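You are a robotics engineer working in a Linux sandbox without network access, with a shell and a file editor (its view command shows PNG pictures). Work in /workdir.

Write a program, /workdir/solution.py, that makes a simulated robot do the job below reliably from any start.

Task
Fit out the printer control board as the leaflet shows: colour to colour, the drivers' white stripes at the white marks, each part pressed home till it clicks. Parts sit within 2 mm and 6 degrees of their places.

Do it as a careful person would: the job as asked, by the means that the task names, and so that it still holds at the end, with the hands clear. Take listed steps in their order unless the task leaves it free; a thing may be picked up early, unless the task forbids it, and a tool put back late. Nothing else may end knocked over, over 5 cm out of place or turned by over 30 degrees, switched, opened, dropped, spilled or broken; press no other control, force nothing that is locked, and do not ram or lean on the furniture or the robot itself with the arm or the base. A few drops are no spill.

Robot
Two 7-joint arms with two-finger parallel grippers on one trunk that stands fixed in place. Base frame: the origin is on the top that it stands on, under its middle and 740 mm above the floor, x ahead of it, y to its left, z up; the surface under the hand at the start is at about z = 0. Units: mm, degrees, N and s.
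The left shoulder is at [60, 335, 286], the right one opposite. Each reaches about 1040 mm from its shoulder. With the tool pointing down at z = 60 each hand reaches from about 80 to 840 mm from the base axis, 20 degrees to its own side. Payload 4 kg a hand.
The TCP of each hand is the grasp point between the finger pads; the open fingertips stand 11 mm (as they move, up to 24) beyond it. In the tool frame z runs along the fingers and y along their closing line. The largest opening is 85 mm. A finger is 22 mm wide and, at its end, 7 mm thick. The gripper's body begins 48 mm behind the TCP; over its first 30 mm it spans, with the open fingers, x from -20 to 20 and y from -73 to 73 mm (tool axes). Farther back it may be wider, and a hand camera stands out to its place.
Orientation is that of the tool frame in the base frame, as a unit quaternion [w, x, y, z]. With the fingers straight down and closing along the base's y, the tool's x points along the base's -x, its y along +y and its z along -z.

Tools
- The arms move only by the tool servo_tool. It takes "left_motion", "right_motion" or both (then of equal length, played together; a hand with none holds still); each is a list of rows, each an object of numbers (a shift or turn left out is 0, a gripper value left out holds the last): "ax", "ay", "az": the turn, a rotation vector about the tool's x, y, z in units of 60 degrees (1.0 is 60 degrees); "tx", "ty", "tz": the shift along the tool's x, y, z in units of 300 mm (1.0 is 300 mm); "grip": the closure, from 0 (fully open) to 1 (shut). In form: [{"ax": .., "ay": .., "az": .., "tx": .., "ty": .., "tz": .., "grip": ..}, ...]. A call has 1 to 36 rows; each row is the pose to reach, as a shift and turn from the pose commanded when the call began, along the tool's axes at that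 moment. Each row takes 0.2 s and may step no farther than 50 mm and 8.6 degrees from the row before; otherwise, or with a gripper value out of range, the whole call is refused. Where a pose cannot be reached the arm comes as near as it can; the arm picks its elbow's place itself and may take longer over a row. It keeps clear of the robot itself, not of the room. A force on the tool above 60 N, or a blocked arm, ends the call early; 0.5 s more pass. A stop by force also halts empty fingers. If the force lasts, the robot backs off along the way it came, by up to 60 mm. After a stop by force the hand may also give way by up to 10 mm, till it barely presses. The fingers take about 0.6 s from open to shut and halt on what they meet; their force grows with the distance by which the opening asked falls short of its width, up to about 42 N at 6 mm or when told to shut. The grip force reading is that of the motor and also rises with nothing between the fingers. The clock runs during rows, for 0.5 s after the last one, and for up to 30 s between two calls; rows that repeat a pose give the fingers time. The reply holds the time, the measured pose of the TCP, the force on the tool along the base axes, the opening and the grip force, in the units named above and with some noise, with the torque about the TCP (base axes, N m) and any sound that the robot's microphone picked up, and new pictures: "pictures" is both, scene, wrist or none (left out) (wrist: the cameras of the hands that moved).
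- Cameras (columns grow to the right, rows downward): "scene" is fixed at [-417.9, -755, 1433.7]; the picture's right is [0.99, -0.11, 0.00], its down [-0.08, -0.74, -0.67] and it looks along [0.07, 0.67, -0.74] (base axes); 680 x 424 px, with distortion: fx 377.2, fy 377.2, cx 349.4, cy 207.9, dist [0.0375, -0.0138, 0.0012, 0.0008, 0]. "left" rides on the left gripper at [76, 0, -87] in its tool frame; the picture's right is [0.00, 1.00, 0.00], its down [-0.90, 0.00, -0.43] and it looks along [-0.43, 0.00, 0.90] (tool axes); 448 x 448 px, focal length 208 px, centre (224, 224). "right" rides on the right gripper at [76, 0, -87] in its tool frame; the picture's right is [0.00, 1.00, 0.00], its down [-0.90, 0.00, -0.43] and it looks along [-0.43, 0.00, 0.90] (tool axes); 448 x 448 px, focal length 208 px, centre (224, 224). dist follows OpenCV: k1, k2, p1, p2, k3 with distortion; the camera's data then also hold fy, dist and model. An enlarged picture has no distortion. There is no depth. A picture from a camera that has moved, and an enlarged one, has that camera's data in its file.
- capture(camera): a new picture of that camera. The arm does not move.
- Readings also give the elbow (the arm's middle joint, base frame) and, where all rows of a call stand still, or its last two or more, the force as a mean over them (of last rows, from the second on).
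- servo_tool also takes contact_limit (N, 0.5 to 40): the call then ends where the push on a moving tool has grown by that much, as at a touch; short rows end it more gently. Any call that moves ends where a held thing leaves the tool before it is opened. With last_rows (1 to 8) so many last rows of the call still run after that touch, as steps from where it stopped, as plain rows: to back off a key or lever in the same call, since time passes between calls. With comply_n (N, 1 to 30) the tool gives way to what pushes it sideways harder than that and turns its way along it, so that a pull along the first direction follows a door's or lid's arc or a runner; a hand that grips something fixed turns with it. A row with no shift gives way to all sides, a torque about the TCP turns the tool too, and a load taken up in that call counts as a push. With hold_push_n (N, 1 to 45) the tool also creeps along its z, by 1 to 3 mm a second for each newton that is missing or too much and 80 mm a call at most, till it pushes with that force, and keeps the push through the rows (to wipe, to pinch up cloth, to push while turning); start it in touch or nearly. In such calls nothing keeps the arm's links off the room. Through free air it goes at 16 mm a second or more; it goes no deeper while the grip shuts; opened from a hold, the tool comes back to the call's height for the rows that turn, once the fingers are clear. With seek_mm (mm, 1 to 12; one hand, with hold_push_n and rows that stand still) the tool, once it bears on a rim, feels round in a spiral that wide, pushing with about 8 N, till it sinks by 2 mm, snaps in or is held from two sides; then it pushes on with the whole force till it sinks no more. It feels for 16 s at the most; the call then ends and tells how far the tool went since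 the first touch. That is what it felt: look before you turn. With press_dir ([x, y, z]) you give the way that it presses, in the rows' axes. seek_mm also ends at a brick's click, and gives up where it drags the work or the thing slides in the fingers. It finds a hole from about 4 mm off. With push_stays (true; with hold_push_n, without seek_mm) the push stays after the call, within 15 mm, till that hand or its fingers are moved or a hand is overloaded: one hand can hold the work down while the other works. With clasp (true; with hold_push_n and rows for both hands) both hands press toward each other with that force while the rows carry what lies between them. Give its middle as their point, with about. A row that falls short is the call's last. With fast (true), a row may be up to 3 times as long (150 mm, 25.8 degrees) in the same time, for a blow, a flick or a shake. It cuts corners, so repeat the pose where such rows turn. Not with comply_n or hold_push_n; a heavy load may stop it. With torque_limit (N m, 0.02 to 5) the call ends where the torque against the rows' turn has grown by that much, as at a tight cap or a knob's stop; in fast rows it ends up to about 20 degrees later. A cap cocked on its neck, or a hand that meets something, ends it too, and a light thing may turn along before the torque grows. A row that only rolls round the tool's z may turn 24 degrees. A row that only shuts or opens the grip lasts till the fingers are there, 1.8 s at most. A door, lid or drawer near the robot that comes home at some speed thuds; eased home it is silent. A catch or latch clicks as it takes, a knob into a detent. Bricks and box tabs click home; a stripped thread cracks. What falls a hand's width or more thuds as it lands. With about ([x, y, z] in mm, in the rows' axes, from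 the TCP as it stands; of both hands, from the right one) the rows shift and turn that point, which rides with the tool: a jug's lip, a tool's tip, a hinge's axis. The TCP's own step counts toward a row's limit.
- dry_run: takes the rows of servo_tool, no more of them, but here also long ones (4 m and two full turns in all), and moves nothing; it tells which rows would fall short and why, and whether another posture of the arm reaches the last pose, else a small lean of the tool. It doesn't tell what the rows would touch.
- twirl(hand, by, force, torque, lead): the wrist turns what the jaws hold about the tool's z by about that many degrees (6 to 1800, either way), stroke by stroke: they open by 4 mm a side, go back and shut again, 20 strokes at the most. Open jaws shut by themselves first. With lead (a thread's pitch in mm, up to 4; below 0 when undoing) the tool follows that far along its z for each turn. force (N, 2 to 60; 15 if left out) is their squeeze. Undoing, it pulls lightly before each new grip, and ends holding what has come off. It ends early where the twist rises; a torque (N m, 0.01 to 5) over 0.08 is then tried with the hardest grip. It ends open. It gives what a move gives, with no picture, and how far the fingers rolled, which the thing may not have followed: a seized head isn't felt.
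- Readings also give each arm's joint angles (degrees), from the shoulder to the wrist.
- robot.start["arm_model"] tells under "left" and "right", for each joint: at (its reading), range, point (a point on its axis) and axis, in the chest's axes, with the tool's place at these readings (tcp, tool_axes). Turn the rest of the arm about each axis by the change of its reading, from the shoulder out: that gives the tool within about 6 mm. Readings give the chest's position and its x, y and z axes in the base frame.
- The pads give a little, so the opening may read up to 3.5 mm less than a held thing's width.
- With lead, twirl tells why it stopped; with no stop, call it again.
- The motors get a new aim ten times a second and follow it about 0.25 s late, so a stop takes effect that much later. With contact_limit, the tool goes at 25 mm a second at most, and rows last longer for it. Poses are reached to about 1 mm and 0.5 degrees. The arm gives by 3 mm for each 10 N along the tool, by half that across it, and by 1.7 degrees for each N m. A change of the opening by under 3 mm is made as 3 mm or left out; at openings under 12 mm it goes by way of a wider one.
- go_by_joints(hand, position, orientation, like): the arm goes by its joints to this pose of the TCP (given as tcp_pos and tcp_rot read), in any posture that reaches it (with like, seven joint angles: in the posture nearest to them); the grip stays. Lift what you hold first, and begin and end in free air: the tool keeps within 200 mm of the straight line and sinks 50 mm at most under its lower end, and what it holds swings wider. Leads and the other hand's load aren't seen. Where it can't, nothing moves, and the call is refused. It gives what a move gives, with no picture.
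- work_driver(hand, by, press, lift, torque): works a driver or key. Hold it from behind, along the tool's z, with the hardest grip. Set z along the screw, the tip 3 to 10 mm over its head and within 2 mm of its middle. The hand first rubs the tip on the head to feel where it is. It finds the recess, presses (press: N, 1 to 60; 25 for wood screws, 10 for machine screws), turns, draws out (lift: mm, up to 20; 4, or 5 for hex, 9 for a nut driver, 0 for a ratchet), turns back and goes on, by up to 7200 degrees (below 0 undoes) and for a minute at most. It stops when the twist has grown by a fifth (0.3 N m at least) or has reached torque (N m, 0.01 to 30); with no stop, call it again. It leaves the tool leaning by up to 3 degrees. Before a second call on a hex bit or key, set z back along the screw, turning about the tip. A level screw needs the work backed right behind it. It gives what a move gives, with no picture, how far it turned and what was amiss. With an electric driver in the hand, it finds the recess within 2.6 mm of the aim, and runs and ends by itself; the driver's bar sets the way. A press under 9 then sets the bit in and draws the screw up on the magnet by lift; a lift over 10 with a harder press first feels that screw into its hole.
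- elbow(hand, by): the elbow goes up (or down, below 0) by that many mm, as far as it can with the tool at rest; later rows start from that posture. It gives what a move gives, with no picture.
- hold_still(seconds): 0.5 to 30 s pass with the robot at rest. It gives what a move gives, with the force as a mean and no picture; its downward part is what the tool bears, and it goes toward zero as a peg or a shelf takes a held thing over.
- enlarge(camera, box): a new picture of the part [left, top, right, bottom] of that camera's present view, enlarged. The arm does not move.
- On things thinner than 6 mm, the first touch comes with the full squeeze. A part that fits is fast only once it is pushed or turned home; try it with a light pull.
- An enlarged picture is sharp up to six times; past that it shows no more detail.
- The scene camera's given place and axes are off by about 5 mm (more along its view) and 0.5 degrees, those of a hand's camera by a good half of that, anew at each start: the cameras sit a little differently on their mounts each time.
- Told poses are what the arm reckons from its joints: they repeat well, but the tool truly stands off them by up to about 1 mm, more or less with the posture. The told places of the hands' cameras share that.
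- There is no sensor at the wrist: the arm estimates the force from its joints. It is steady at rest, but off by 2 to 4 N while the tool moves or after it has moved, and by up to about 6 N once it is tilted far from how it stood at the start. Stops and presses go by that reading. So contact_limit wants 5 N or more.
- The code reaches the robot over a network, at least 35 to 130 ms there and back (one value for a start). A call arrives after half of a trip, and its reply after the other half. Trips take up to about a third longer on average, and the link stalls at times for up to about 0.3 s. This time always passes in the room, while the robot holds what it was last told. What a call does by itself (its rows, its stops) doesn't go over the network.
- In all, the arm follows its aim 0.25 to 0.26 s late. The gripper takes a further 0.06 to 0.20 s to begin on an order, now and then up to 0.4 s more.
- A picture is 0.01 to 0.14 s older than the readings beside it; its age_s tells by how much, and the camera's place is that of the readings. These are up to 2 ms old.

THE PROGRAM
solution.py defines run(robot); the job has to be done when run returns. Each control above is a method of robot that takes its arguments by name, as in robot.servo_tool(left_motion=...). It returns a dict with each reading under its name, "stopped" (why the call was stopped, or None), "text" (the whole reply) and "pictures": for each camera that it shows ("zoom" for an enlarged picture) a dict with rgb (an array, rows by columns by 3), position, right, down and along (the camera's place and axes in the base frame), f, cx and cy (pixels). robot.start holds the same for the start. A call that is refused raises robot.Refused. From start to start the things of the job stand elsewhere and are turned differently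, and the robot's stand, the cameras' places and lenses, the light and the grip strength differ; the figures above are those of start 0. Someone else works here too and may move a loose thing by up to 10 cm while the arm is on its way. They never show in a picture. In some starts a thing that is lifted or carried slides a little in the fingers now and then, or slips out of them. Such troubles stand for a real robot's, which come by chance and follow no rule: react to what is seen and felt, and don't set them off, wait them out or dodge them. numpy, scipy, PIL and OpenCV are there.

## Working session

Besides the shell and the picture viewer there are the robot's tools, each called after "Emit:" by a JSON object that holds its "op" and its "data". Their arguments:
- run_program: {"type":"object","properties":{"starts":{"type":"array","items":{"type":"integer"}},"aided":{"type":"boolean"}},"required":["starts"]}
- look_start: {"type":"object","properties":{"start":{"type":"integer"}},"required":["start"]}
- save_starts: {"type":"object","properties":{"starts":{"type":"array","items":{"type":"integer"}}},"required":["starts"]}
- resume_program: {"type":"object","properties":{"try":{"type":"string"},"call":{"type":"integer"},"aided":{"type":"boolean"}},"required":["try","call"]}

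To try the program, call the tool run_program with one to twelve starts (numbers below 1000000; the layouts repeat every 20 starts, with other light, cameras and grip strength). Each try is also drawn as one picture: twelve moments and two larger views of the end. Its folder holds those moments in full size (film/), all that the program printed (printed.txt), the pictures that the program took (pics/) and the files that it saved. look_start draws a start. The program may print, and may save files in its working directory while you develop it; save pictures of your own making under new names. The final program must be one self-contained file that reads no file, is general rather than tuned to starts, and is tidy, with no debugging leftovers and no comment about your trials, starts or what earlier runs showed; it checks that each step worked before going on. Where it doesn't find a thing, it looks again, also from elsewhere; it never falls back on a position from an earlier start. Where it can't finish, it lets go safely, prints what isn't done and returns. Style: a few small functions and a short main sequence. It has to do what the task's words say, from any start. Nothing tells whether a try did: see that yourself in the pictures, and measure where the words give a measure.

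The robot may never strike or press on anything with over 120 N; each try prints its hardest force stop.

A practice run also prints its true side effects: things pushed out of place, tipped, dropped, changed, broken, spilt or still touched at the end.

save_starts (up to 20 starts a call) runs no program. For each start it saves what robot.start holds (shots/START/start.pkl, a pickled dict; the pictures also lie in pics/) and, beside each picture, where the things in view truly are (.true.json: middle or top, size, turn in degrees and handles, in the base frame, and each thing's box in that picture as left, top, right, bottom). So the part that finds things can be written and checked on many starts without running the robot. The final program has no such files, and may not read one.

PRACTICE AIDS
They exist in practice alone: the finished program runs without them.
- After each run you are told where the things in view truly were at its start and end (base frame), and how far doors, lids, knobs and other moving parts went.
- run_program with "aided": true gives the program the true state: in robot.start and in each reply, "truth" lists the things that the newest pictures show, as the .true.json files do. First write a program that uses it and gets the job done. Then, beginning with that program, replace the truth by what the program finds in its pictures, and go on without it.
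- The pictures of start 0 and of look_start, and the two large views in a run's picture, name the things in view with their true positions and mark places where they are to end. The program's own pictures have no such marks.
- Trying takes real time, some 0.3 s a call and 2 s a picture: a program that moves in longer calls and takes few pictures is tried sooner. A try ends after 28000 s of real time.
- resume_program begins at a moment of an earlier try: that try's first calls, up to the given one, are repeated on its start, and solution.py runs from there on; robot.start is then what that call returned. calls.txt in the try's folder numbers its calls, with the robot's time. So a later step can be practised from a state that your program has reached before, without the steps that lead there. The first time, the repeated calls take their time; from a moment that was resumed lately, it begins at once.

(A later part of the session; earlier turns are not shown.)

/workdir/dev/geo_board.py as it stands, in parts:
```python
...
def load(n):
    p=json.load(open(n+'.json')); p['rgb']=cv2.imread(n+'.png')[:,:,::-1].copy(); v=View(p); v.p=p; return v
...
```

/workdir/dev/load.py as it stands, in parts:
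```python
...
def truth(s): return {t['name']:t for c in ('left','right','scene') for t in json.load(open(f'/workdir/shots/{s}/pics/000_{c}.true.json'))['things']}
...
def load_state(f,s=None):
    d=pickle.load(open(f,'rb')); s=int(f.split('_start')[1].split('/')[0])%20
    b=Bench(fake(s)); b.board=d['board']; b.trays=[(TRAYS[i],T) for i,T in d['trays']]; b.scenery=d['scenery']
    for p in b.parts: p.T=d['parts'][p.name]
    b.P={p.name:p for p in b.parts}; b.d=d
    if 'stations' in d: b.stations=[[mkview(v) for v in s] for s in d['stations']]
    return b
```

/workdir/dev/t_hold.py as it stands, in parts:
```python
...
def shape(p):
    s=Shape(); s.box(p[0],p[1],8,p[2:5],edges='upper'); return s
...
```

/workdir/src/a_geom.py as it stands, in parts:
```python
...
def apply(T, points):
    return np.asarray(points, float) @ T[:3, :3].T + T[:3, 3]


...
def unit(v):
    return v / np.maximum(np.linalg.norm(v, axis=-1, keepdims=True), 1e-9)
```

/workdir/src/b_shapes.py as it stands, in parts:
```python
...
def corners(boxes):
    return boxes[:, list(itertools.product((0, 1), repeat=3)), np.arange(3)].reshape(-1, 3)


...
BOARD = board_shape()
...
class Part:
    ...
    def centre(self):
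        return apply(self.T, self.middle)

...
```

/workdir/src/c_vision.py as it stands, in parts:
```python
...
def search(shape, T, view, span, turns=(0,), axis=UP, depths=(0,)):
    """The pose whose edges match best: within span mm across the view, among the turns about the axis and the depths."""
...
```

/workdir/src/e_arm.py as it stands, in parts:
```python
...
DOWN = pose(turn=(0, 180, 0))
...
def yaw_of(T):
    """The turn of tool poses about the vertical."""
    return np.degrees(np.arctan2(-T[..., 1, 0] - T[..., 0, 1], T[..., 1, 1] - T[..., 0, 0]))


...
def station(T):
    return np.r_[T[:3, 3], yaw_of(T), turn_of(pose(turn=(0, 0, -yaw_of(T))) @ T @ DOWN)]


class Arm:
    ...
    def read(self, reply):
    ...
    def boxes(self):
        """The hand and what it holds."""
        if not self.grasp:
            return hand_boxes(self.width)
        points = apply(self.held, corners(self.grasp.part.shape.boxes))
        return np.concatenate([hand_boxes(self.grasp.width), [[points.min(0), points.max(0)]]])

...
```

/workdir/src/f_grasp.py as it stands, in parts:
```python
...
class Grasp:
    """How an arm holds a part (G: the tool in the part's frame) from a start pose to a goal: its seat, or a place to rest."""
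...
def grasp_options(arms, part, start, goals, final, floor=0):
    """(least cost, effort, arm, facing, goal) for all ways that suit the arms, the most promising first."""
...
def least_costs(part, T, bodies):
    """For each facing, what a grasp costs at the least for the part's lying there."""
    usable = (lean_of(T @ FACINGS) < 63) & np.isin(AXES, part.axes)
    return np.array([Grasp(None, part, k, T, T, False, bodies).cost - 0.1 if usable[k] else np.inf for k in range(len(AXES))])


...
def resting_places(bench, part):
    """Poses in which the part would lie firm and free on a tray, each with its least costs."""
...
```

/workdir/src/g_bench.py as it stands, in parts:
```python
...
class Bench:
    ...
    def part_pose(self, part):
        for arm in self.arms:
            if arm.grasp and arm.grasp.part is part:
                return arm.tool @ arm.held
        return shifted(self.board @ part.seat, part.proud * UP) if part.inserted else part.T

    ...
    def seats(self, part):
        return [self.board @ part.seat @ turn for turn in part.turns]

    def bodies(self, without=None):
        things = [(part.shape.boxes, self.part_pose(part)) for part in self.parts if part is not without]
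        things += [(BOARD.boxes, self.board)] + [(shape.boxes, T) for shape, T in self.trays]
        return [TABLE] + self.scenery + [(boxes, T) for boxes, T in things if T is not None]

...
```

```bash
cd /workdir && for s in 0 2 5; do echo "#### $s"; awk '/^== red fuse/,/^== green terminal/' runs/020_start$s/log.txt | grep -v "swing\|  try\|no way" | cut -c1-190 | head -70; done
```

```text
#### 0
== red fuse t 588.0 real 1003
 plan left  final cost 5.96 axis 1 open+10 touch 1 start [ 261. -295.   32.  -33.    0.  -50.] goal [260. -55.  43.  91.   0.  40.] 4s
  locate 039_loc_red_fuse [ 0.   0.2  0.3 -0.4  0.   0. ] match 0.74 like 0.82 
        TRUE [0.  0.  0.5] yaw -28 tilt 90/90
  tray [ 0.4 -0.7  0. ]
  lower -0.9 [ 0.5 -0.2] 
    MOVED blue fuse [236.0, -335.0, 10.0] 34.0 90 -> [234.0, -346.0, 10.0] -176.0 90 t 622.9 624.1
    MOVED green terminal block [270.0, -229.0, 14.0] -47.0 90 -> [263.0, -237.0, 14.0] -44.0 90 t 622.9 624.1
    MOVED orange terminal block [303.0, -211.0, 14.0] 80.0 90 -> [295.0, -218.0, 14.0] 88.0 90 t 622.9 624.1
    MOVED radio module [305.0, -363.0, 15.0] -108.0 0 -> [305.0, -368.0, 15.0] -106.0 0 t 622.9 624.1
    MOVED fuse parts board [308.0, -295.0, 8.0] -90.0 0 -> [306.0, -299.0, 8.0] -88.0 0 t 622.9 624.1
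  picked w 18.9 of 19.0
  held [0.  0.1 0. ] [0.1 0.7 0. ] match 0.32 w 18.9
        TRUE [-0.1 -0.3 -0.1] yaw 91 tilt 1/1
  board 040_aim True [ 0.5 -1.4  0.4  0.4] match 0.85
  lower 0.0 [-0.7  0.6] 
  held [0.1 0.1 0.1] [0.  1.4 0. ] match 0.57 w 18.9
        TRUE [ 0.2 -0.8  0.1] yaw 92 tilt 1/1
  board 041_aim True [-0.2  0.1 -0.3  0. ] match 0.85
  push 11 from 5.0 [-0. -2. -0.] to 3.5 [-1.  0. 12.]  w 18.9
    HEARD snap t 648.2
  push 28 from 3.5 [-1.  0. 12.] to 0.1 [ 1.  1. 14.] clicked w 18.9
  board  True [ 0.1  0.3 -0.1  0. ] match 0.80
== blue fuse t 656.4 real 1113
 plan left  final cost 6.30 axis 1 open+10 touch 1 start [ 242. -323.   30.   67.    0.   60.] goal [ 261. -123.   40.   92.    0.  -30.] 5s
  locate 042_loc_blue_fuse [ 0.  -2.  -3.6 -2.7  0.   0. ] match 0.14 like 0.15 
        TRUE [-2.6 -7.   0.5] yaw -107 tilt 90/90
SETBACK the blue fuse is not where it was t 665.3
identify resting_turns [ 237. -335.   12.] [3, 3] 2s
    found blue fuse [ 235.  -345.5   10.5] up [-1.  0. -0.] yaw 167
identify any_turns [ 237. -335.   12.] [3, 3] 6s
 plan left  final cost 5.81 axis 1 open+10 touch 1 start [ 241. -329.   30.   70.    0.   60.] goal [ 261. -123.   43.   92.    0.  -30.] 5s
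  locate 044_loc_blue_fuse [ 0.   0.6 -0.1 -0.1  0.   0. ] match 0.52 like 0.50 
        TRUE [-0.4 -0.6  0.5] yaw -107 tilt 90/90
  tray [ 0.7 -0.8  0. ]
  lower -1.0 [-0.5 -0.2] 
    MOVED green terminal block [263.0, -237.0, 14.0] -44.0 90 -> [266.0, -239.0, 14.0] -44.0 90 t 718.6 720.4
    MOVED orange terminal block [295.0, -218.0, 14.0] 88.0 90 -> [298.0, -219.0, 14.0] 88.0 90 t 718.6 720.4
    MOVED fan bridge [366.0, -297.0, 14.0] -88.0 0 -> [370.0, -298.0, 14.0] -88.0 0 t 718.6 720.4
    MOVED fuse parts board [306.0, -299.0, 8.0] -88.0 0 -> [310.0, -300.0, 8.0] -88.0 0 t 718.6 720.4
  picked w 18.9 of 19.0
  held [0.1 0.  0.1] [-0.1  0.1  0. ] match 0.42 w 18.9
        TRUE [0.1 0.7 0.1] yaw -89 tilt 1/0
  board 045_aim True [-0.2  0.5 -0.1  0. ] match 0.69
  lower -0.1 [-0.6 -0.2] 
  held [0.1 0.  0.1] [ 0.  -0.6 -0.1] match 0.62 w 18.9
        TRUE [ 0.  -0.1  0.5] yaw -88 tilt 1/1
  board 046_aim True [ 0.2 -0.6  0.   0.1] match 0.67
  push 11 from 5.4 [ 0. -0.  1.] to 5.1 [ 1.  0. 11.]  w 18.9
  lower 0.1 [-0.7 -0.3] 
  held [0.  0.1 0. ] [ 0.1  0.2 -0.2] match 0.44 w 18.9
        TRUE [-1.5  0.1  2.7] yaw -89 tilt 1/0
  board 047_aim True [-0.2  0.   0.1  0. ] match 0.68
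  push 14 from 8.1 [ 0. -0. -0.] to 8.0 [-0.  1. 15.]  w 18.9
  lower -0.3 [ 0.3 -0.5] 
  held [0. 0. 0.] [ 0.1  0.  -0.1] match 0.45 w 18.9
        TRUE [-1.6  0.1  2.6] yaw -88 tilt 0/0
  board 048_aim True [0.  0.4 0.  0. ] match 0.66
  push 17 from 8.0 [ 0. -0.  0.] to 8.1 [-0.  0. 18.]  w 18.9
  lower 0.2 [-0.4 -0.5] 
  held [0. 0. 0.] [ 0.  -0.1 -0.1] match 0.52 w 18.9
        TRUE [-2.6  0.1  2.5] yaw -89 tilt 0/0
  board 049_aim True [ 0.1 -0.2 -0.1  0. ] match 0.61
  push 20 from 6.8 [-0.  0. -1.] to 4.1 [ 0.  1. 21.]  w 18.9
    HEARD snap t 783.8
  push 28 from 4.1 [ 0.  1. 21.] to 1.0 [ 0. -1. 20.] clicked w 18.9
  board  True [ 0.  -0.2  0.   0. ] match 0.79
== green terminal block t 791.5 real 1328
#### 2
== red fuse t 676.2 real 1146
 plan right final cost 4.62 axis 1 open+10 touch 1 start [ 314. -398.   32.  168.    0.  -50.] goal [ 361. -185.   43.   32.    0.   40.] 5s
  locate 041_loc_red_fuse [0.  0.2 0.2 0.1 0.  0. ] match 0.74 like 0.76 
        TRUE [0.4 0.4 0.5] yaw 166 tilt 90/90
  tray [0.5 0.  0. ]
  lower -0.9 [ 0.8 -0.1] 
  picked w 18.7 of 19.0
  held [0. 0. 0.] [0.  0.7 0. ] match 0.49 w 18.7
        TRUE [-0.5  0.1  1.1] yaw 32 tilt 1/1
  board 042_aim True [ 0.3  0.  -0.2  0. ] match 0.87
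  lower -0.1 [ 0.3 -0.1] 
  held [ 0.  -0.1  0. ] [ 0.  -0.4  0.1] match 0.54 w 18.7
        TRUE [-0.6  0.8  1.2] yaw 32 tilt 1/1
  board 043_aim True [ 0.1 -0.1  0.   0. ] match 0.82
  push 11 from 6.3 [-2.  1. -0.] to 5.1 [-1. -1. 12.]  w 18.7
  lower -0.1 [0.6 0.4] 
  held [0. 0. 0.] [0.  0.4 0.1] match 0.50 w 18.7
        TRUE [-1.   0.7  2.3] yaw 32 tilt 0/1
  board 044_aim True [0.2 0.  0.2 0. ] match 0.82
  push 14 from 7.2 [-0.  0. -0.] to 5.5 [-1. -1. 15.]  w 18.7
  lower -0.3 [-0.5  0.2] 
  held [-0.1 -0.3  0. ] [ 0.  -0.5 -0.1] match 0.60 w 18.7
        TRUE [-1.2  0.5  1.8] yaw 32 tilt 2/1
  board 045_aim True [-0.2  0.2 -0.1  0. ] match 0.79
    HEARD snap t 747.8
  push 17 from 8.0 [-1.  1. -3.] to 3.1 [-1.  0. 12.] clicked w 18.7
  push 28 from 3.1 [-1.  0. 12.] to 3.1 [-1.  0. 12.] clicked w 18.7
  board  True [-0.4  0.1 -0.2  0. ] match 0.80
== blue fuse t 774.5 real 1305
 plan right REST  cost 1.80 axis 1 open+10 touch 1 start [ 325. -344.   34.  161.    0.   -5.] goal [334.  61.  34.   0.   0.  -5.] 2s
  locate 046_loc_blue_fuse [ 0.   0.3  0.3 -0.1  0.   0. ] match 0.72 like 0.75 
        TRUE [0.4 0.4 0.5] yaw -17 tilt 90/90
  tray [ 0.4 -0.3  0. ]
  lower -1.2 [ 0.3 -0. ] 
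  picked w 18.7 of 19.0
  lower -0.3 [ 0.4 -0.1] stop
 plan left  final cost 4.16 axis 1 open+10 touch 1 start [347.  61.  33. 180.   0. -45.] goal [ 383. -171.   42.   32.    0.   45.] 3s
  locate 047_loc_blue_fuse [0.  1.3 0.7 0.  0.  0. ] match 0.86 like 0.82 
        TRUE [0.1 0.4 0.5] yaw -180 tilt 90/90
  lower -0.5 [ 0.7 -0.1] 
  picked w 18.7 of 19.0
  held [-0.2 -0.1 -0.1] [ 0.  -0.9  0. ] match 0.50 w 18.7
        TRUE [-1.   0.3  0.9] yaw 32 tilt 0/1
  board 048_aim True [ 0.  -0.3  0.5  0. ] match 0.85
  lower -0.2 [ 0.1 -0. ] 
  held [0.  0.1 0. ] [0.  0.  0.1] match 0.43 w 18.7
        TRUE [-0.4  0.   0.7] yaw 32 tilt 1/0
  board 049_aim True [0. 0. 0. 0.] match 0.84
  push 11 from 7.3 [-0. -1.  0.] to 5.0 [-1.  2. 11.]  w 18.7
    HEARD snap t 862.7
  push 28 from 5.0 [-1.  2. 11.] to 1.4 [-0.  0. 14.] clicked w 18.7
  board  True [ 0.  -0.1 -0.2  0. ] match 0.78
== green terminal block t 870.3 real 1445
#### 5
== red fuse t 779.2 real 1277
GAVE UP red fuse
== blue fuse t 779.2 real 1327
 plan right final cost 4.22 axis 1 open+10 touch 1 start [ 331. -158.   32. -122.    0.  -50.] goal [261.  27.  43.  89.   0.  40.] 3s
  locate 045_loc_blue_fuse [ 0.  -0.1  0.2  0.   0.   0. ] match 0.81 like 0.84 
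        TRUE [-0.4 -0.3  0.5] yaw -119 tilt 90/90
  tray [ 0. -1.  0.]
  lower -0.9 [0.2 0.2] 
  picked w 18.8 of 19.0
  held [-0.1  0.1 -0.1] [ 0.  -0.1  0. ] match 0.26 w 18.8
        TRUE [ 1.8 -0.3  3.2] yaw 89 tilt 5/0
  board 046_aim True [ 0.3  0.1 -0.1  0.1] match 0.84
  lower -0.2 [0.  0.4] 
  held [ 0.1 -0.2  0.1] [ 0.  -1.4  0. ] match 0.47 w 18.8
        TRUE [2.  0.3 3.4] yaw 89 tilt 5/1
  board 047_aim True [-0.1  0.   0.   0. ] match 0.90
  push 11 from 2.1 [-1. -1.  0.] to 1.9 [-0. -1. 13.]  w 18.8
  push 28 from 1.9 [-0. -1. 13.] to 0.1 [-2.  1. 30.]  w 18.8
  board  True [0.1 0.2 0.3 0. ] match 0.85
  locate 048_loc_blue_fuse [ 0.9 -0.6  0.   0.   0.  -2.4] match 0.27 like 0.18 
        TRUE [  2.6 -15.6  -9.3] yaw 5 tilt 90/0
SETBACK the blue fuse is not in its place t 861.6
identify resting_turns [261.   4.  12.] [2, 2] 1s
    found blue fuse [263.2 -12.6  17.1] up [-1.  0.  0.] yaw -40
identify any_turns [261.   4.  12.] [2, 2] 3s
 plan left  final cost 4.46 axis 1 open+10 touch 1 start [264. -29.  40.  92.   0. -45.] goal [261. -18.  43. -91.   0.  45.] 6s
  locate 050_loc_blue_fuse [ 0.  -0.3 -0.1 -0.7  0.   0. ] match 0.67 like 0.73 
        TRUE [ 0.   0.5 -0.1] yaw 5 tilt 90/90
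  lower -1.0 [0.4 0.3] 
  picked w 18.8 of 19.0
  held [0.2 0.1 0.2] [ 0.1 -0.6 -0.1] match 0.50 w 18.8
        TRUE [ 0.  -0.1  0.8] yaw -91 tilt 1/1
  board 051_aim True [ 0.1 -0.2 -0.1  0.3] match 0.83
  lower -0.1 [ 0.3 -0.3] 
  held [0. 0. 0.] [ 0.  -0.1  0. ] match 0.39 w 18.8
        TRUE [-0.3 -0.4  0.4] yaw -91 tilt 1/0
  board 052_aim True [ 0.  -0.1  0.1  0. ] match 0.81
  push 11 from 5.1 [-1.  1.  0.] to 3.6 [-1.  0. 12.]  w 18.8
    HEARD snap t 934.5
  push 28 from 3.6 [-1.  0. 12.] to 1.1 [-1.  1. 11.] clicked w 18.8
  board  True [-0.1  0.  -0.1  0.1] match 0.80
== green terminal block t 942.3 real 1570
```

```bash
cd /workdir && cat > dev/top.py <<'E'
exec(open('dev/load.py').read())
def top(b,c,half=130,px=440,extra=()):
    im=np.full((px,px,3),255,np.uint8); s=px/2/half
    def P(p): return np.round(np.c_[px/2-(p[:,1]-c[1])*s,px/2-(p[:,0]-c[0])*s]).astype(np.int32)
    def draw(boxes,T,col,fill=False):
        for bx in boxes:
            h=cv2.convexHull(P(apply(T,corners(bx[None]))))
            cv2.fillConvexPoly(im,h,col) if fill else cv2.polylines(im,[h],True,col,1,cv2.LINE_AA)
    for sh,T in b.trays: draw(sh.boxes[:1],T,(150,200,230),True); draw(sh.boxes[1:],T,(0,0,0),True)
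    draw(BOARD.boxes,b.board,(90,90,90))
    for bx,T in b.scenery: draw(bx,T,(200,0,200))
    C=dict(red=(0,0,255),green=(0,160,0),blue=(255,0,0),yellow=(0,200,200),orange=(0,128,255),purple=(200,0,150),teal=(160,160,0))
    for p in b.parts:
        if b.part_pose(p) is not None: draw(p.shape.boxes,b.part_pose(p),C[p.colour])
    for bx,T in extra: draw(bx,T,(80,80,80))
    for a in b.arms:
        d=unit(a.shoulder[:2]-c[:2]); cv2.arrowedLine(im,(px//2,px//2),(int(px/2-d[1]*60),int(px/2-d[0]*60)),(0,0,0) if a.side=='left' else (0,0,200),1,cv2.LINE_AA)
    return im
def ld(f):
    b=load_state(f); n=int(f[-6:-4])
    for p in b.parts[:n]: p.inserted=p.done=True
    return b,b.parts[n]
if __name__=='__main__':
    ims=[]
    for f in sys.argv[1:]:
        b,p=ld(f); ims.append(top(b,p.centre(),100 if p.radius<30 else 300)); print(f,p.centre(),p.T[:3,:3].round(2).tolist(),b.board[:3,3],yaw_of(b.board@DOWN))
    while len(ims)%2: ims.append(ims[0]*0)
    cv2.imwrite('dev/m.png',np.vstack([np.hstack(ims[i:i+2]) for i in range(0,len(ims),2)]))
E
python3 dev/top.py runs/020_start{3,5,16}/state_08.pkl runs/020_start7/state_13.pkl
```

```text
runs/020_start3/state_08.pkl [ 211.91 -448.88   10.5 ] [[0.0, -0.69, 0.72], [0.0, 0.72, 0.69], [-1.0, 0.0, 0.0]] [ 263.53 -210.52    0.14] -92.05877677833645
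runs/020_start5/state_08.pkl [ 286.15 -176.64   10.5 ] [[0.0, -0.95, 0.32], [-0.0, 0.32, 0.95], [-1.0, -0.0, -0.0]] [291.18  34.47   0.05] -90.62893680797723
runs/020_start16/state_08.pkl [ 494.44 -133.61   39.47] [[0.62, 0.68, -0.39], [0.78, -0.48, 0.4], [0.09, -0.56, -0.83]] [ 283.55 -274.53   -0.14] -96.91543163137447
runs/020_start7/state_13.pkl [ 383.09 -571.43   14.  ] [[0.02, -1.0, -0.0], [-1.0, -0.02, 0.0], [-0.0, 0.0, -1.0]] [ 283.45 -281.06    0.1 ] -170.5471634084288
```

View /workdir/dev/m.png

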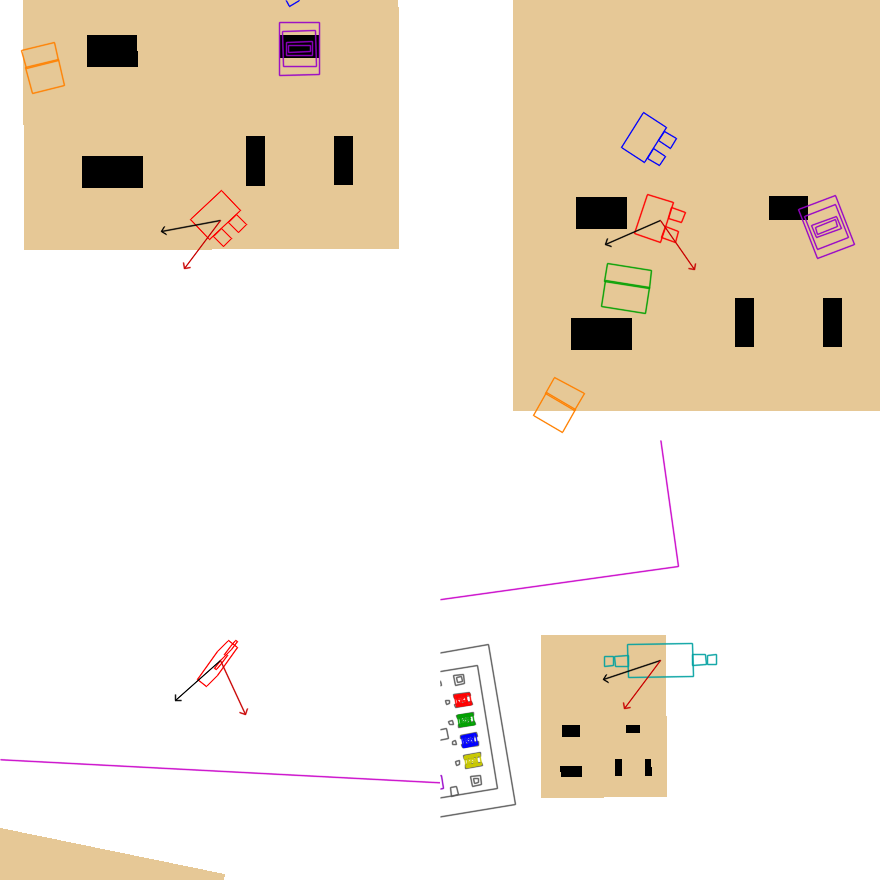

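```bash
cd /workdir && grep -n "red fuse\|identify" runs/020_start16/log.txt | head -20; ls runs/020_start16/*look*; python3 - <<'E'
exec(open('dev/top.py').read().split("if __name__")[0])
b,p=ld('runs/020_start7/state_13.pkl')
print(p.T, b.seats(p)[0])
o=grasp_options(b.arms,p,p.T,b.seats(p),True); print(len(o))
for least,e,arm,k,goal in o[:6]:
    g=Grasp(arm,p,k,p.T,goal,True,b.bodies(p)); print(least,arm.side,k,g.cost,station(p.T@g.G))
print(np.isfinite(least_costs(p,p.T,b.bodies(p))).sum(), len(list(resting_places(b,p))))
t=truth(16); print({k:(v['centre'],v.get('tilt')) for k,v in t.items() if 'fuse' in k})
E
```

```text
38:identify resting_turns [306. -31.  12.] [11, 9] 125s
47:      try red fuse [ 490. -127.   38.] 0.57
49:identify any_turns [306. -31.  12.] [11, 9] 41s
50:    found red fuse [ 494.4 -133.6   39.5] up [ 0.09 -0.56 -0.83] yaw 52
56:identify resting_turns [ 309. -495.   12.] [7, 8] 10s
62:identify any_turns [ 309. -495.   12.] [7, 8] 0s
243:== red fuse t 650.2 real 1146
244:SETBACK there is no way to take the red fuse t 650.2
245:SETBACK there is no way to take the red fuse t 650.2
246:SETBACK there is no way to take the red fuse t 650.2
247:SETBACK there is no way to take the red fuse t 650.2
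248:SETBACK there is no way to take the red fuse t 650.2
249:SETBACK there is no way to take the red fuse t 650.2
250:SETBACK there is no way to take the red fuse t 650.2
251:SETBACK there is no way to take the red fuse t 650.2
252:SETBACK there is no way to take the red fuse t 650.2
253:SETBACK there is no way to take the red fuse t 650.2
254:GAVE UP red fuse
runs/020_start16/001_look.pkl
runs/020_start16/002_look.pkl
[[   0.02   -1.     -0.    383.09]
 [  -1.     -0.02    0.   -571.43]
 [  -0.      0.     -1.     20.  ]
 [   0.      0.      0.      1.  ]] [[  -0.99    0.16    0.    288.05]
 [  -0.16   -0.99   -0.   -308.68]
 [   0.     -0.      1.     40.7 ]
 [   0.      0.      0.      1.  ]]
0
46 36
{'red fuse': ([261.0, -481.0, 11.0], 90), 'blue fuse': ([324.0, -558.0, 11.0], 90)}
```

```bash
cd /workdir && sed -n '/^identify/,/^== red driver/p' runs/020_start7/log.txt | head -50; grep -h "try teal\|found teal" runs/020*/log.txt runs/019*/log.txt; python3 - <<'E'
exec(open('dev/load.py').read())
import collections
for s in range(20):
    t=truth(s); print(s,' '.join(f"{k[:1]}{k.split()[-1][:3]}:{v.get('tilt',0)}/{v['centre'][2]:.0f}" for k,v in t.items() if re.search('fuse$|block|radio|fan|sink|driver$',k) and not (re.search('sink|driver$',k) and v.get('tilt',0)==0)))
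E
```

```text
identify resting_turns [304. -40.  12.] [8, 9] 127s
    found red driver [227.7  -4.2  13.1] up [ 0. -0.  1.] yaw -87
    found green driver [232.  -83.9  13.1] up [ 0. -0.  1.] yaw -87
    found blue driver [277.6  -1.5  13.1] up [ 0. -0.  1.] yaw -87
    found yellow driver [281.8 -81.3  13.1] up [-0.  0.  1.] yaw -87
    found red heatsink [378.4 -96.   14. ] up [-0.  0.  1.] yaw -70
    found green heatsink [262.7  32.7  14. ] up [-0. -0.  1.] yaw -31
    found blue heatsink [342.2 -35.8  14.5] up [ 0.  1. -0.] yaw 63
    found yellow heatsink [323.1 -86.   14. ] up [-0. -0.  1.] yaw -98
identify any_turns [304. -40.  12.] [8, 9] 6s
  swing right [-27. 330. 260. 274.] True [   8.   50. -100.  126.   70.   84.   60.]
      try red fuse [ 211. -491.   14.] 0.82
      try red fuse [ 193. -499.    6.] 0.54
      try blue fuse [ 237. -555.   22.] 0.78
      try green terminal block [ 301. -469.   14.] 0.74
      try orange terminal block [ 201. -439.   14.] 0.74
      try orange terminal block [ 221. -439.   38.] 0.49
      try purple radio module [ 301. -551.   14.] 0.79
      try purple radio module [ 283. -565.    6.] 0.56
identify resting_turns [ 307. -491.   12.] [7, 7] 8s
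    found red fuse [ 207.3 -490.9   10.5] up [-1. -0. -0.] yaw -144
    found blue fuse [ 238.  -554.9   19.5] up [-0.  0.  1.] yaw 90
    found green terminal block [ 301.3 -469.6   14.5] up [-0.  1.  0.] yaw -152
    found orange terminal block [ 201.8 -440.    14.5] up [ 0.  1. -0.] yaw 162
    found purple radio module [ 294.7 -554.7   14.9] up [-0.  0.  1.] yaw 124
identify any_turns [ 307. -491.   12.] [7, 7] 6s
== red driver t 154.3 real 341
identify resting_turns [ 274. -310.   12.] [1, 2] 1s
      try blue heatsink [ 272. -316.   38.] 0.48
      try teal fan bridge [ 376. -500.   38.] 0.66
identify any_turns [ 274. -310.   12.] [1, 2] 5s
    found teal fan bridge [ 383.1 -571.4   14. ] up [-0.  0. -1.] yaw -89
      try blue heatsink [ 270. -306.   38.] 0.68
identify resting_turns [ 274. -310.   12.] [2, 2] 1s
    found blue heatsink [ 274.8 -310.5   36.3] up [-0.  1.  0.] yaw -171
identify any_turns [ 274. -310.   12.] [2, 2] 0s
 plan right final cost 4.27 axis 0 open+10 touch 0 start [ 272. -291.   56.  -81.    0.  -45.] goal [ 271. -290.   53.  100.    0.   45.] 11s
  locate 041_loc_blue_heatsink [-0.9  0.   0.1  0.   0.2  0. ] match 0.48 like 0.76 
        TRUE [-1.7 -0.7 -2.3] yaw 79 tilt 90/90
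  lower -0.1 [-0.  0.] 
  picked w 13.1 of 13.0
  held [0.1 0.  0. ] [-0.1 -0.2  0.1] match 0.34 w 13.1
        TRUE [ 1.5 -0.6  1.9] yaw 99 tilt 4/0
  board 042_aim True [-0.1  0.3 -0.2  0. ] match 0.80
  lower 0.1 [ 0. -0.] 
  held [0.1 0.  0.1] [-0.1  0.6  0.1] match 0.38 w 13.1
        TRUE [ 1.1 -0.5  1.4] yaw 100 tilt 4/1
  board 043_aim True [-0.1 -0.1 -0.2  0. ] match 0.84
  push 11 from 2.6 [ 2.  1. -1.] to 1.7 [-0.  1. 12.]  w 13.1
  push 28 from 1.9 [-0.  1. 12.] to -2.8 [ 0.  2. 24.]  w 12.8
      try teal fan bridge [ 367. -336.    6.] 0.52
      try teal fan bridge [ 367. -336.    6.] 0.52
      try teal fan bridge [ 374. -271.    6.] 0.65
    found teal fan bridge [ 370.2 -297.9   14. ] up [ 0. -0.  1.] yaw -88
      try teal fan bridge [ 369. -503.    6.] 0.64
    found teal fan bridge [ 369.5 -495.    14. ] up [ 0. -0.  1.] yaw -90
      try teal fan bridge [ 368. -403.    6.] 0.67
    found teal fan bridge [ 367.6 -394.8   14. ] up [-0.  0.  1.] yaw 90
      try teal fan bridge [ 392. -527.    6.] 0.65
    found teal fan bridge [ 386.3 -508.9   14. ] up [-0.  0.  1.] yaw 96
      try teal fan bridge [ 367. -293.    6.] 0.67
    found teal fan bridge [ 367.3 -295.2   14. ] up [0. 0. 1.] yaw -90
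      try teal fan bridge [ 407. -169.    6.] 0.69
    found teal fan bridge [ 403.3 -180.2   14. ] up [ 0. -0.  1.] yaw 78
      try teal fan bridge [ 376. -500.   38.] 0.55
      try teal fan bridge [ 376. -500.   38.] 0.66
    found teal fan bridge [ 383.1 -571.4   14. ] up [-0.  0. -1.] yaw -89
      try teal fan bridge [ 334. -204.    6.] 0.46
      try teal fan bridge [ 390. -297.    6.] 0.71
    found teal fan bridge [ 371.4 -264.2   14. ] up [-0. -0.  1.] yaw -60
      try teal fan bridge [301.  65.   6.] 0.63
    found teal fan bridge [281.6  33.   14. ] up [-0.  0.  1.] yaw -122
0 rfus:90/11 bfus:90/11 gblo:90/15 oblo:90/15 rmod:0/15 fbri:0/14
1 rfus:90/11 bfus:0/19 gblo:90/15 oblo:90/15 rmod:0/17 fbri:0/14
2 rfus:90/11 bfus:90/11 gblo:90/15 oblo:90/15 rmod:0/17 fbri:0/14
3 rfus:90/11 bfus:90/11 gblo:180/10 oblo:90/15 rmod:0/17 fbri:0/14
4 rfus:90/11 bfus:90/11 gblo:90/15 oblo:90/15 rmod:0/15 fbri:0/14
5 rfus:90/11 bfus:90/11 gblo:90/15 oblo:90/15 rmod:0/15 fbri:0/14
6 rfus:90/11 bfus:90/11 gblo:90/15 oblo:90/15 rmod:0/15 fbri:0/14
7 rfus:90/11 bfus:0/19 gblo:90/15 oblo:90/15 rmod:0/15 fbri:0/14
8 rfus:90/11 bfus:90/11 gblo:90/15 oblo:0/19 rmod:0/15 fbri:0/14
9 rfus:90/11 bfus:90/11 gblo:90/15 oblo:90/15 rmod:0/17 fbri:0/14
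10 rfus:90/11 bfus:90/11 gblo:90/15 oblo:90/15 rmod:0/17 fbri:0/14
11 bfus:90/11 gblo:90/15 oblo:90/15 rmod:0/17 fbri:0/14
12 rfus:90/11 bfus:90/11 gblo:90/15 oblo:90/15 rmod:0/15 fbri:0/14
13 rfus:90/11 bfus:90/11 gblo:90/15 oblo:90/15 rmod:0/17 fbri:0/14
14 rfus:90/11 bfus:90/11 oblo:90/15 rmod:0/17 fbri:0/14
15 rfus:90/11 bfus:90/11 gblo:90/15 oblo:90/15 rmod:0/15 fbri:0/14
16 rfus:90/11 bfus:90/11 gblo:0/19 oblo:90/15 rmod:0/17 fbri:0/14
17 gblo:90/15 oblo:90/15 rmod:0/17 fbri:0/14
18 rfus:90/11 bfus:90/11 gblo:90/15 oblo:90/15 rmod:0/15 fbri:0/14
19 rfus:90/11 bfus:90/11 gblo:90/15 oblo:90/15 rmod:0/17 fbri:0/14
```

```bash
cd /workdir && grep -B5 -A6 "t 938.9 940.1" runs/020_start3/log.txt | cut -c1-170 | head -24; echo; grep -B5 -A6 "t 1081.9 1083.2" runs/020_start7/log.txt | cut -c1-170 | head -20; echo; awk '/^== purple/,/^== teal/' runs/020_start7/log.txt | grep -v "swing\|  try" | cut -c1-170 | head -90
```

```text
 plan right final cost 3.41 axis 0 open+10 touch 1 start [358. -40.  34. -90.   0. -45.] goal [ 254. -182.   41.   -2.    0.   45.] 2s
  locate 052_loc_orange_terminal_block [-0.3  0.   0.2  0.  -0.3  0. ] match 0.59 like 0.77 twin 0.69
        TRUE [-0.2  0.1  0.5] yaw 180 tilt 90/90
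  tray [-0.4  0.   0. ]
  lower -0.7 [0.6 0.2] 
    MOVED driver parts board [298.0, 9.0, 7.0] -91.0 0 -> [302.0, 9.0, 7.0] -90.0 0 t 938.9 940.1
  picked w 15.2 of 15.2
  held [-0.3  0.  -0.2] [ 0.  -0.1  0. ] match 0.44 w 15.2
        TRUE [-0.5 -0.7  0.7] yaw -92 tilt 0/0
  board 053_aim True [-0.5  0.1  0.   0. ] match 0.83
  lower 0.2 [-0.  -0.6] 
  held [0. 0. 0.] [ 0.  -0.4  0. ] match 0.51 w 15.2

  lower 0.5 [0.2 0.3] 
 plan right final cost 3.10 axis 0 open+10 touch 1 start [324. -14.  33. -90.   0. -45.] goal [ 345. -260.   45.  -81.    0.   45.] 1s
  locate 058_loc_green_terminal_block [0.  0.  1.5 0.  0.2 0. ] match 0.69 like 0.77 twin 0.68
        TRUE [ 0.1 -0.2  0.5] yaw -180 tilt 90/90
  lower -0.9 [0.3 0.3] 
    MOVED driver parts board [305.0, -40.0, 7.0] -87.0 0 -> [310.0, -41.0, 7.0] -87.0 0 t 1081.9 1083.2
  picked w 20.5 of 20.3
  held [-0.2  0.2 -0.1] [ 0.  -0.4  0. ] match 0.46 w 20.5
        TRUE [-0.7 -0.1  0.9] yaw -171 tilt 0/0
  board 059_aim True [-0.3 -0.2  0.   0. ] match 0.78
  lower -0.8 [0.3 0. ] 
  held [-0.1  0.1 -0.1] [ 0.1 -0.3 -0.1] match 0.52 w 20.5

== purple radio module t 1230.2 real 1972
 plan right final cost 1.95 axis 1 open+10 touch 1 start [ 298. -559.   35.  124.    0.  -20.] goal [ 221. -261.   43. -171.    0.  -20.] 0s
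  locate 067_loc_purple_radio_module [-0.2  0.6  0.   0.   0.   0.2] match 0.68 like 0.76 
        TRUE [0.7 0.2 0.1] yaw 124 tilt 0/0
  tray [-0.4  0.5  0. ]
  lower -1.1 [ 0.3 -0.1] 
  picked w 24.0 of 24.0
  held [-0.5  0.  -0.3] [ 0.  -0.5  0. ] match 0.66 w 24.0
        TRUE [ 0.  -0.1  0.1] yaw -171 tilt 0/1
  board 068_aim True [ 0.6 -0.5  0.2  0.2] match 0.83
  lower 0.3 [ 0.2 -0.3] 
  held [0. 0. 0.] [ 0.   0.1 -0.1] match 0.65 w 24.0
        TRUE [-0.1 -0.2  0.3] yaw -171 tilt 0/0
  board 069_aim True [0.  0.1 0.  0. ] match 0.70
  push 11 from 6.1 [ 1. -1.  1.] to 5.4 [-1.  2. 13.]  w 24.0
  lower 0.0 [ 0.  -0.1] 
  held [0.1 0.1 0.1] [-0.1  0.7  0.1] match 0.52 w 24.0
        TRUE [-1.1  0.4  1.3] yaw -171 tilt 1/1
  board 070_aim True [-0.1 -0.1  0.   0. ] match 0.72
  push 14 from 8.1 [ 1. -0. -0.] to 8.0 [ 0.  1. 16.]  w 24.0
  lower -0.6 [ 0.1 -0.5] 
  held [0.  0.1 0. ] [0. 0. 0.] match 0.51 w 24.0
        TRUE [-0.8  0.2  1.9] yaw -171 tilt 1/0
  board 071_aim True [ 0.  -0.1  0.1  0. ] match 0.73
  push 17 from 7.9 [-0.  0.  0.] to 7.8 [ 0.  1. 19.]  w 24.0
  lower -0.3 [ 0.6 -0.1] 
  held [0. 0. 0.] [0.  0.1 0. ] match 0.57 w 24.0
        TRUE [-1.4 -0.2  1.5] yaw -171 tilt 1/0
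  board 072_aim True [-0.1  0.3 -0.1  0. ] match 0.69
  push 20 from 7.8 [-0.  1.  1.] to 6.5 [ 1.  0. 22.]  w 24.0
  lower 0.0 [-0.3  0.3] 
  held [0. 0. 0.] [ 0.  -0.4  0. ] match 0.63 w 24.0
        TRUE [-1.6 -0.5  1.7] yaw -170 tilt 1/0
  board 073_aim True [ 0.  -0.1  0.1  0. ] match 0.73
  push 23 from 7.9 [0. 1. 1.] to 6.9 [ 1. -1. 26.]  w 24.0
  lower -0.3 [-0.3  0.6] 
  held [0.  0.1 0. ] [0.  0.5 0. ] match 0.53 w 24.0
        TRUE [-0.8  0.3  1.2] yaw -170 tilt 0/0
  board 074_aim True [ 0.2 -0.2 -0.2  0. ] match 0.68
  push 26 from 7.8 [-0. -1.  0.] to 7.2 [ 1. -0. 29.]  w 24.0
SETBACK the purple radio module does not go in t 1323.7
  lower -0.0 [0.7 0.1] stop
 plan right final cost 2.23 axis 1 open+10 touch 1 start [ 297. -560.   35.  -55.    0.   20.] goal [ 221. -261.   43.   10.    0.   20.] 1s
  locate 075_loc_purple_radio_module [ 0.2 -2.2  0.   0.   0.   0.2] match 0.84 like 0.80 
        TRUE [ 0.  -0.2  0.1] yaw 125 tilt 0/0
  tray [-1.2  0.2  0.1]
  lower -1.0 [ 0.4 -0.1] 
    MOVED fan bridge [383.0, -571.0, 14.0] 91.0 0 -> [391.0, -566.0, 14.0] 92.0 0 t 1351.9 1353.0
    MOVED fuse parts board [308.0, -495.0, 8.0] -90.0 0 -> [312.0, -492.0, 8.0] -90.0 0 t 1351.9 1353.0
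  picked w 24.0 of 24.0
  held [0.3 0.  0.2] [0.  0.6 0. ] match 0.39 w 24.0
        TRUE [-0.4  0.1  0.1] yaw -171 tilt 5/0
  board 076_aim True [-0.1  0.  -0.1 -0.1] match 0.73
  lower 0.3 [ 0.5 -0.6] 
  held [ 0.1 -0.1  0.1] [-0.2  0.1  0.3] match 0.50 w 24.0
        TRUE [-0.5  0.5 -0.1] yaw -171 tilt 5/0
  board 077_aim True [-0.1  0.2  0.1  0. ] match 0.59
  push 11 from 5.5 [ 0. -2.  0.] to 5.3 [-1. -2. 13.]  w 24.0
  lower 0.1 [-0.2  0.1] 
  held [-0.1  0.1  0. ] [0.  0.2 0.1] match 0.43 w 24.0
        TRUE [-1.3  0.7  0.7] yaw -170 tilt 5/0
  board 078_aim True [ 0.  -0.1 -0.1  0. ] match 0.60
  push 14 from 6.6 [-1.  3.  0.] to 6.4 [ 0. -1. 14.]  w 24.0
  lower -0.0 [-0.6 -0.6] 
  held [0.1 0.  0. ] [-0.1  0.7  0.1] match 0.45 w 24.0
        TRUE [-0.6  0.5  0.7] yaw -170 tilt 5/1
  board 079_aim True [0.1 0.3 0.  0. ] match 0.58
  push 17 from 6.8 [-1.  1.  0.] to 5.9 [-1. -0. 20.]  w 24.0
  lower -0.1 [-0.2  0.8] 
  held [0. 0. 0.] [-0.1  0.   0.1] match 0.49 w 24.0
        TRUE [-0.3  0.5  0.7] yaw -170 tilt 6/0
  board 080_aim True [-0.2 -0.1  0.   0. ] match 0.59
  push 20 from 6.9 [-0. -0.  0.] to 6.8 [ 0. -1. 20.]  w 24.0
  lower -0.4 [0.3 0.1] 
  held [0.  0.2 0. ] [0. 0. 0.] match 0.44 w 24.0
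        TRUE [-0.5  0.8  0.4] yaw -170 tilt 6/0
  board 081_aim True [0.2 0.1 0.  0.1] match 0.55
    HEARD snap t 1402.6
  push 23 from 6.8 [ 0. -0.  1.] to 1.8 [-2. -1. 11.] clicked w 24.0
  push 28 from 1.8 [-2. -1. 11.] to 1.8 [-2. -1. 11.] clicked w 24.0
  board  True [-0.1 -0.3  0.1  0. ] match 0.85
== teal fan bridge t 1409.3 real 2277
```

```bash
cd /workdir && cat dev/mm.py; python3 dev/mm.py dev/m.png 3 440 0 runs/020_start7/069_aim.jpg runs/020_start7/076_aim.jpg runs/020_start7/077_aim.jpg runs/020_start5/046_aim.jpg runs/020_start5/047_aim.jpg $(grep -B2 "TRUE \[-0.1  0.3  3.5" -A1 runs/020_start5/log.txt | grep -o "[0-9]*_aim" | sed 's#^#runs/020_start5/#; s#$#.jpg#')
```

```text
import cv2,numpy as np,sys,glob
# usage: mm.py out cols size flip files...
out,cols,size,flip=sys.argv[1],int(sys.argv[2]),int(sys.argv[3]),int(sys.argv[4])
ims=[]
for f in sys.argv[5:]:
    im=cv2.imread(f)
    if im is None: continue
    if flip: im=im[::-1,::-1]
    s=size/max(im.shape[:2]); im=cv2.resize(im,None,fx=s,fy=s,interpolation=cv2.INTER_CUBIC if s>1 else cv2.INTER_AREA)
    im=np.pad(im,((0,size-im.shape[0]),(0,size-im.shape[1]),(0,0))).copy()
    cv2.putText(im,f.split('/')[-1][:-4],(3,12),0,.45,(0,255,255),1); ims.append(im)
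while len(ims)%cols: ims.append(np.zeros_like(ims[0]))
cv2.imwrite(out,np.vstack([np.hstack(ims[i:i+cols]) for i in range(0,len(ims),cols)]))
```

View /workdir/dev/m.png

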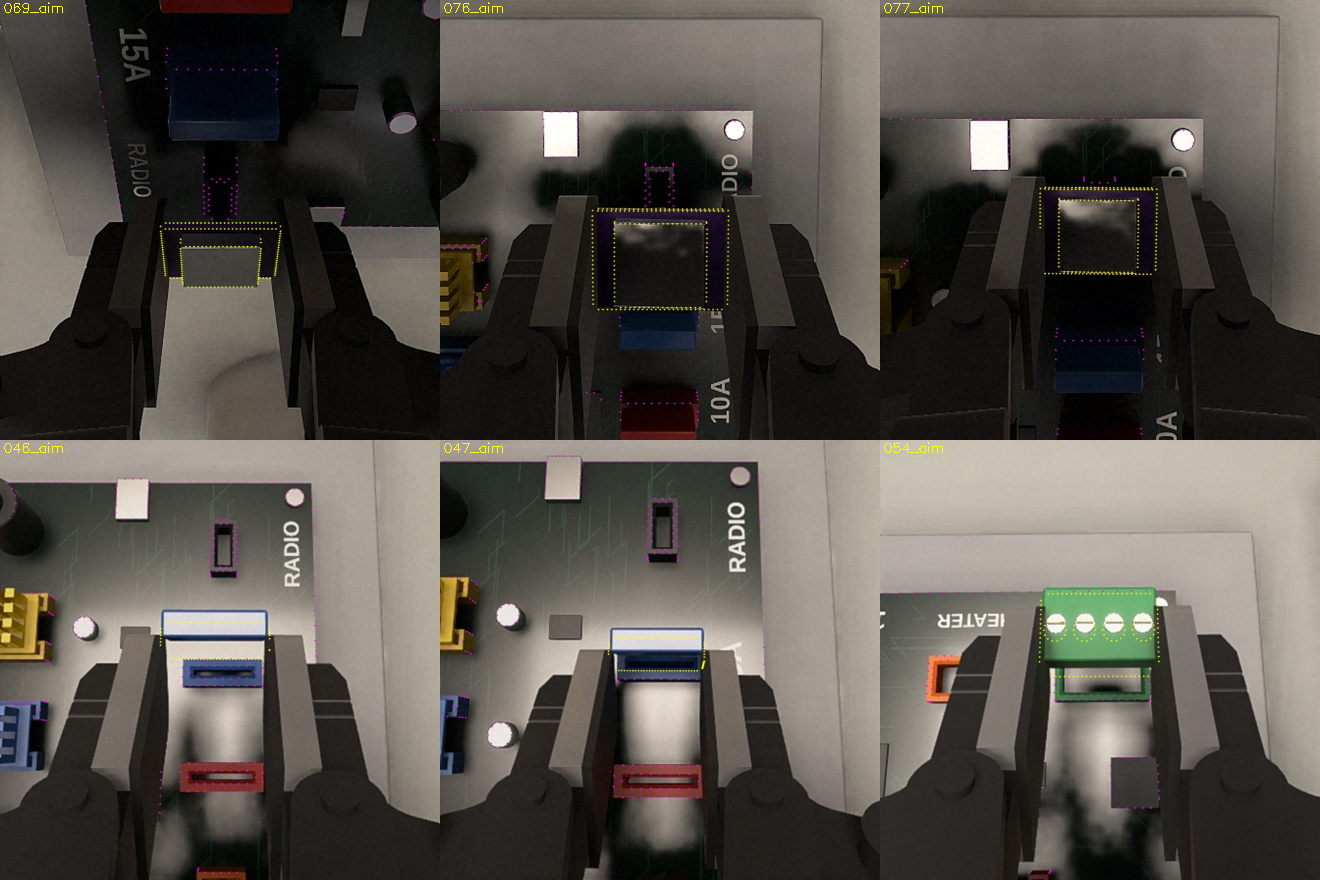

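```bash
cd /workdir && awk '/^== green terminal/,/^== orange/' runs/020_start5/log.txt | grep -v "swing\|  try" | cut -c1-150 | head -30; grep -h -A1 "^  held" runs/019*/log.txt runs/020*/log.txt | grep TRUE | python3 -c "
import sys,re,numpy as np
R=[]
for l in sys.stdin:
    m=re.match(r'\s+TRUE \[(.*?)\].*tilt (\d+)/(\d+)',l); R.append([float(x) for x in m.group(1).split()]+[int(m.group(2)),int(m.group(3))])
R=np.array(R); print(len(R),np.median(R,0),R.std(0)); print(R[(np.abs(R[:,:3]).max(1)>2)|(abs(R[:,3]-R[:,4])>3)])"
```

```text
== green terminal block t 942.3 real 1570
 plan left  final cost 3.36 axis 0 open+10 touch 1 start [ 239. -159.   33.   -9.    0.  -45.] goal [280.  98.  41.   0.   0.  45.] 1s
  locate 053_loc_green_terminal_block [ 0.4  0.  -1.   0.  -0.3  0. ] match 0.60 like 0.77 twin 0.68
        TRUE [-0.1 -0.3  0.5] yaw -100 tilt 90/90
  tray [0.7 0.  0. ]
  lower -1.2 [-0.1  0.7] 
    MOVED red fuse [286.0, -177.0, 10.0] 35.0 90 -> [288.0, -172.0, 11.0] -160.0 90 t 961.6 962.7
    MOVED orange terminal block [203.0, -130.0, 14.0] -120.0 90 -> [206.0, -123.0, 15.0] -121.0 90 t 961.6 962.7
    MOVED radio module [283.0, -253.0, 15.0] -69.0 0 -> [283.0, -249.0, 15.0] -70.0 0 t 961.6 962.7
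    MOVED fuse parts board [309.0, -196.0, 8.0] -90.0 0 -> [310.0, -192.0, 8.0] -91.0 0 t 961.6 962.7
  picked w 20.4 of 20.3
  held [-0.1  0.1  0. ] [ 0.1 -0.1  0. ] match 0.24 w 20.4
        TRUE [-0.1  0.3  3.5] yaw -91 tilt 1/0
  board 054_aim True [-0.3  0.2 -0.1  0. ] match 0.74
  lower 0.4 [-0.  -0.5] 
  held [0.2 0.  0.2] [ 0.1  1.5 -0.1] match 0.37 w 20.4
        TRUE [-0.1 -0.3  3.4] yaw -91 tilt 1/2
  board 055_aim True [0.3 0.2 0.1 0. ] match 0.89
  push 11 from 9.8 [-0.  1. -1.] to 4.2 [ 1.  0. 13.]  w 20.4
    HEARD snap t 984.5
  push 28 from 4.2 [ 1.  0. 13.] to 3.3 [ 1.  0. 17.] clicked w 20.4
  board  True [ 0.  -0.1  0.1  0. ] match 0.82
  way round 056_way_green_terminal_block False 0.37 0.22
== orange terminal block t 992.7 real 1653
289 [-0.1  0.   0.1  0.   0. ] [0.61669054 0.4206141  0.74082003 7.51078374 0.44382474]
[[ 0.3 -0.3  0.5  4.   0. ]
 [ 0.3  0.  -0.4  4.   0. ]
 [-1.5  0.1  2.7  1.   0. ]
 [-1.6  0.1  2.6  0.   0. ]
 [-2.6  0.1  2.5  0.   0. ]
 [ 0.6  1.   0.6  4.   0. ]
 [-1.   0.7  2.3  0.   1. ]
 [-0.1  0.7 -0.3  4.   0. ]
 [ 1.8 -0.3  3.2  5.   0. ]
 [ 2.   0.3  3.4  5.   1. ]
 [-0.1  0.3  3.5  1.   0. ]
 [-0.1 -0.3  3.4  1.   2. ]
 [ 0.1  0.3  0.5 90.   0. ]
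 [ 0.1  0.3  0.3 90.   0. ]
 [ 1.5 -0.6  1.9  4.   0. ]
 [-0.4  0.1  0.1  5.   0. ]
 [-0.5  0.5 -0.1  5.   0. ]
 [-1.3  0.7  0.7  5.   0. ]
 [-0.6  0.5  0.7  5.   1. ]
 [-0.3  0.5  0.7  6.   0. ]
 [-0.5  0.8  0.4  6.   0. ]
 [-0.1  0.2  0.5  6.   0. ]
 [-0.3 -0.2 -0.3  5.   0. ]
 [ 0.5 -0.4 -0.2  5.   0. ]]
```

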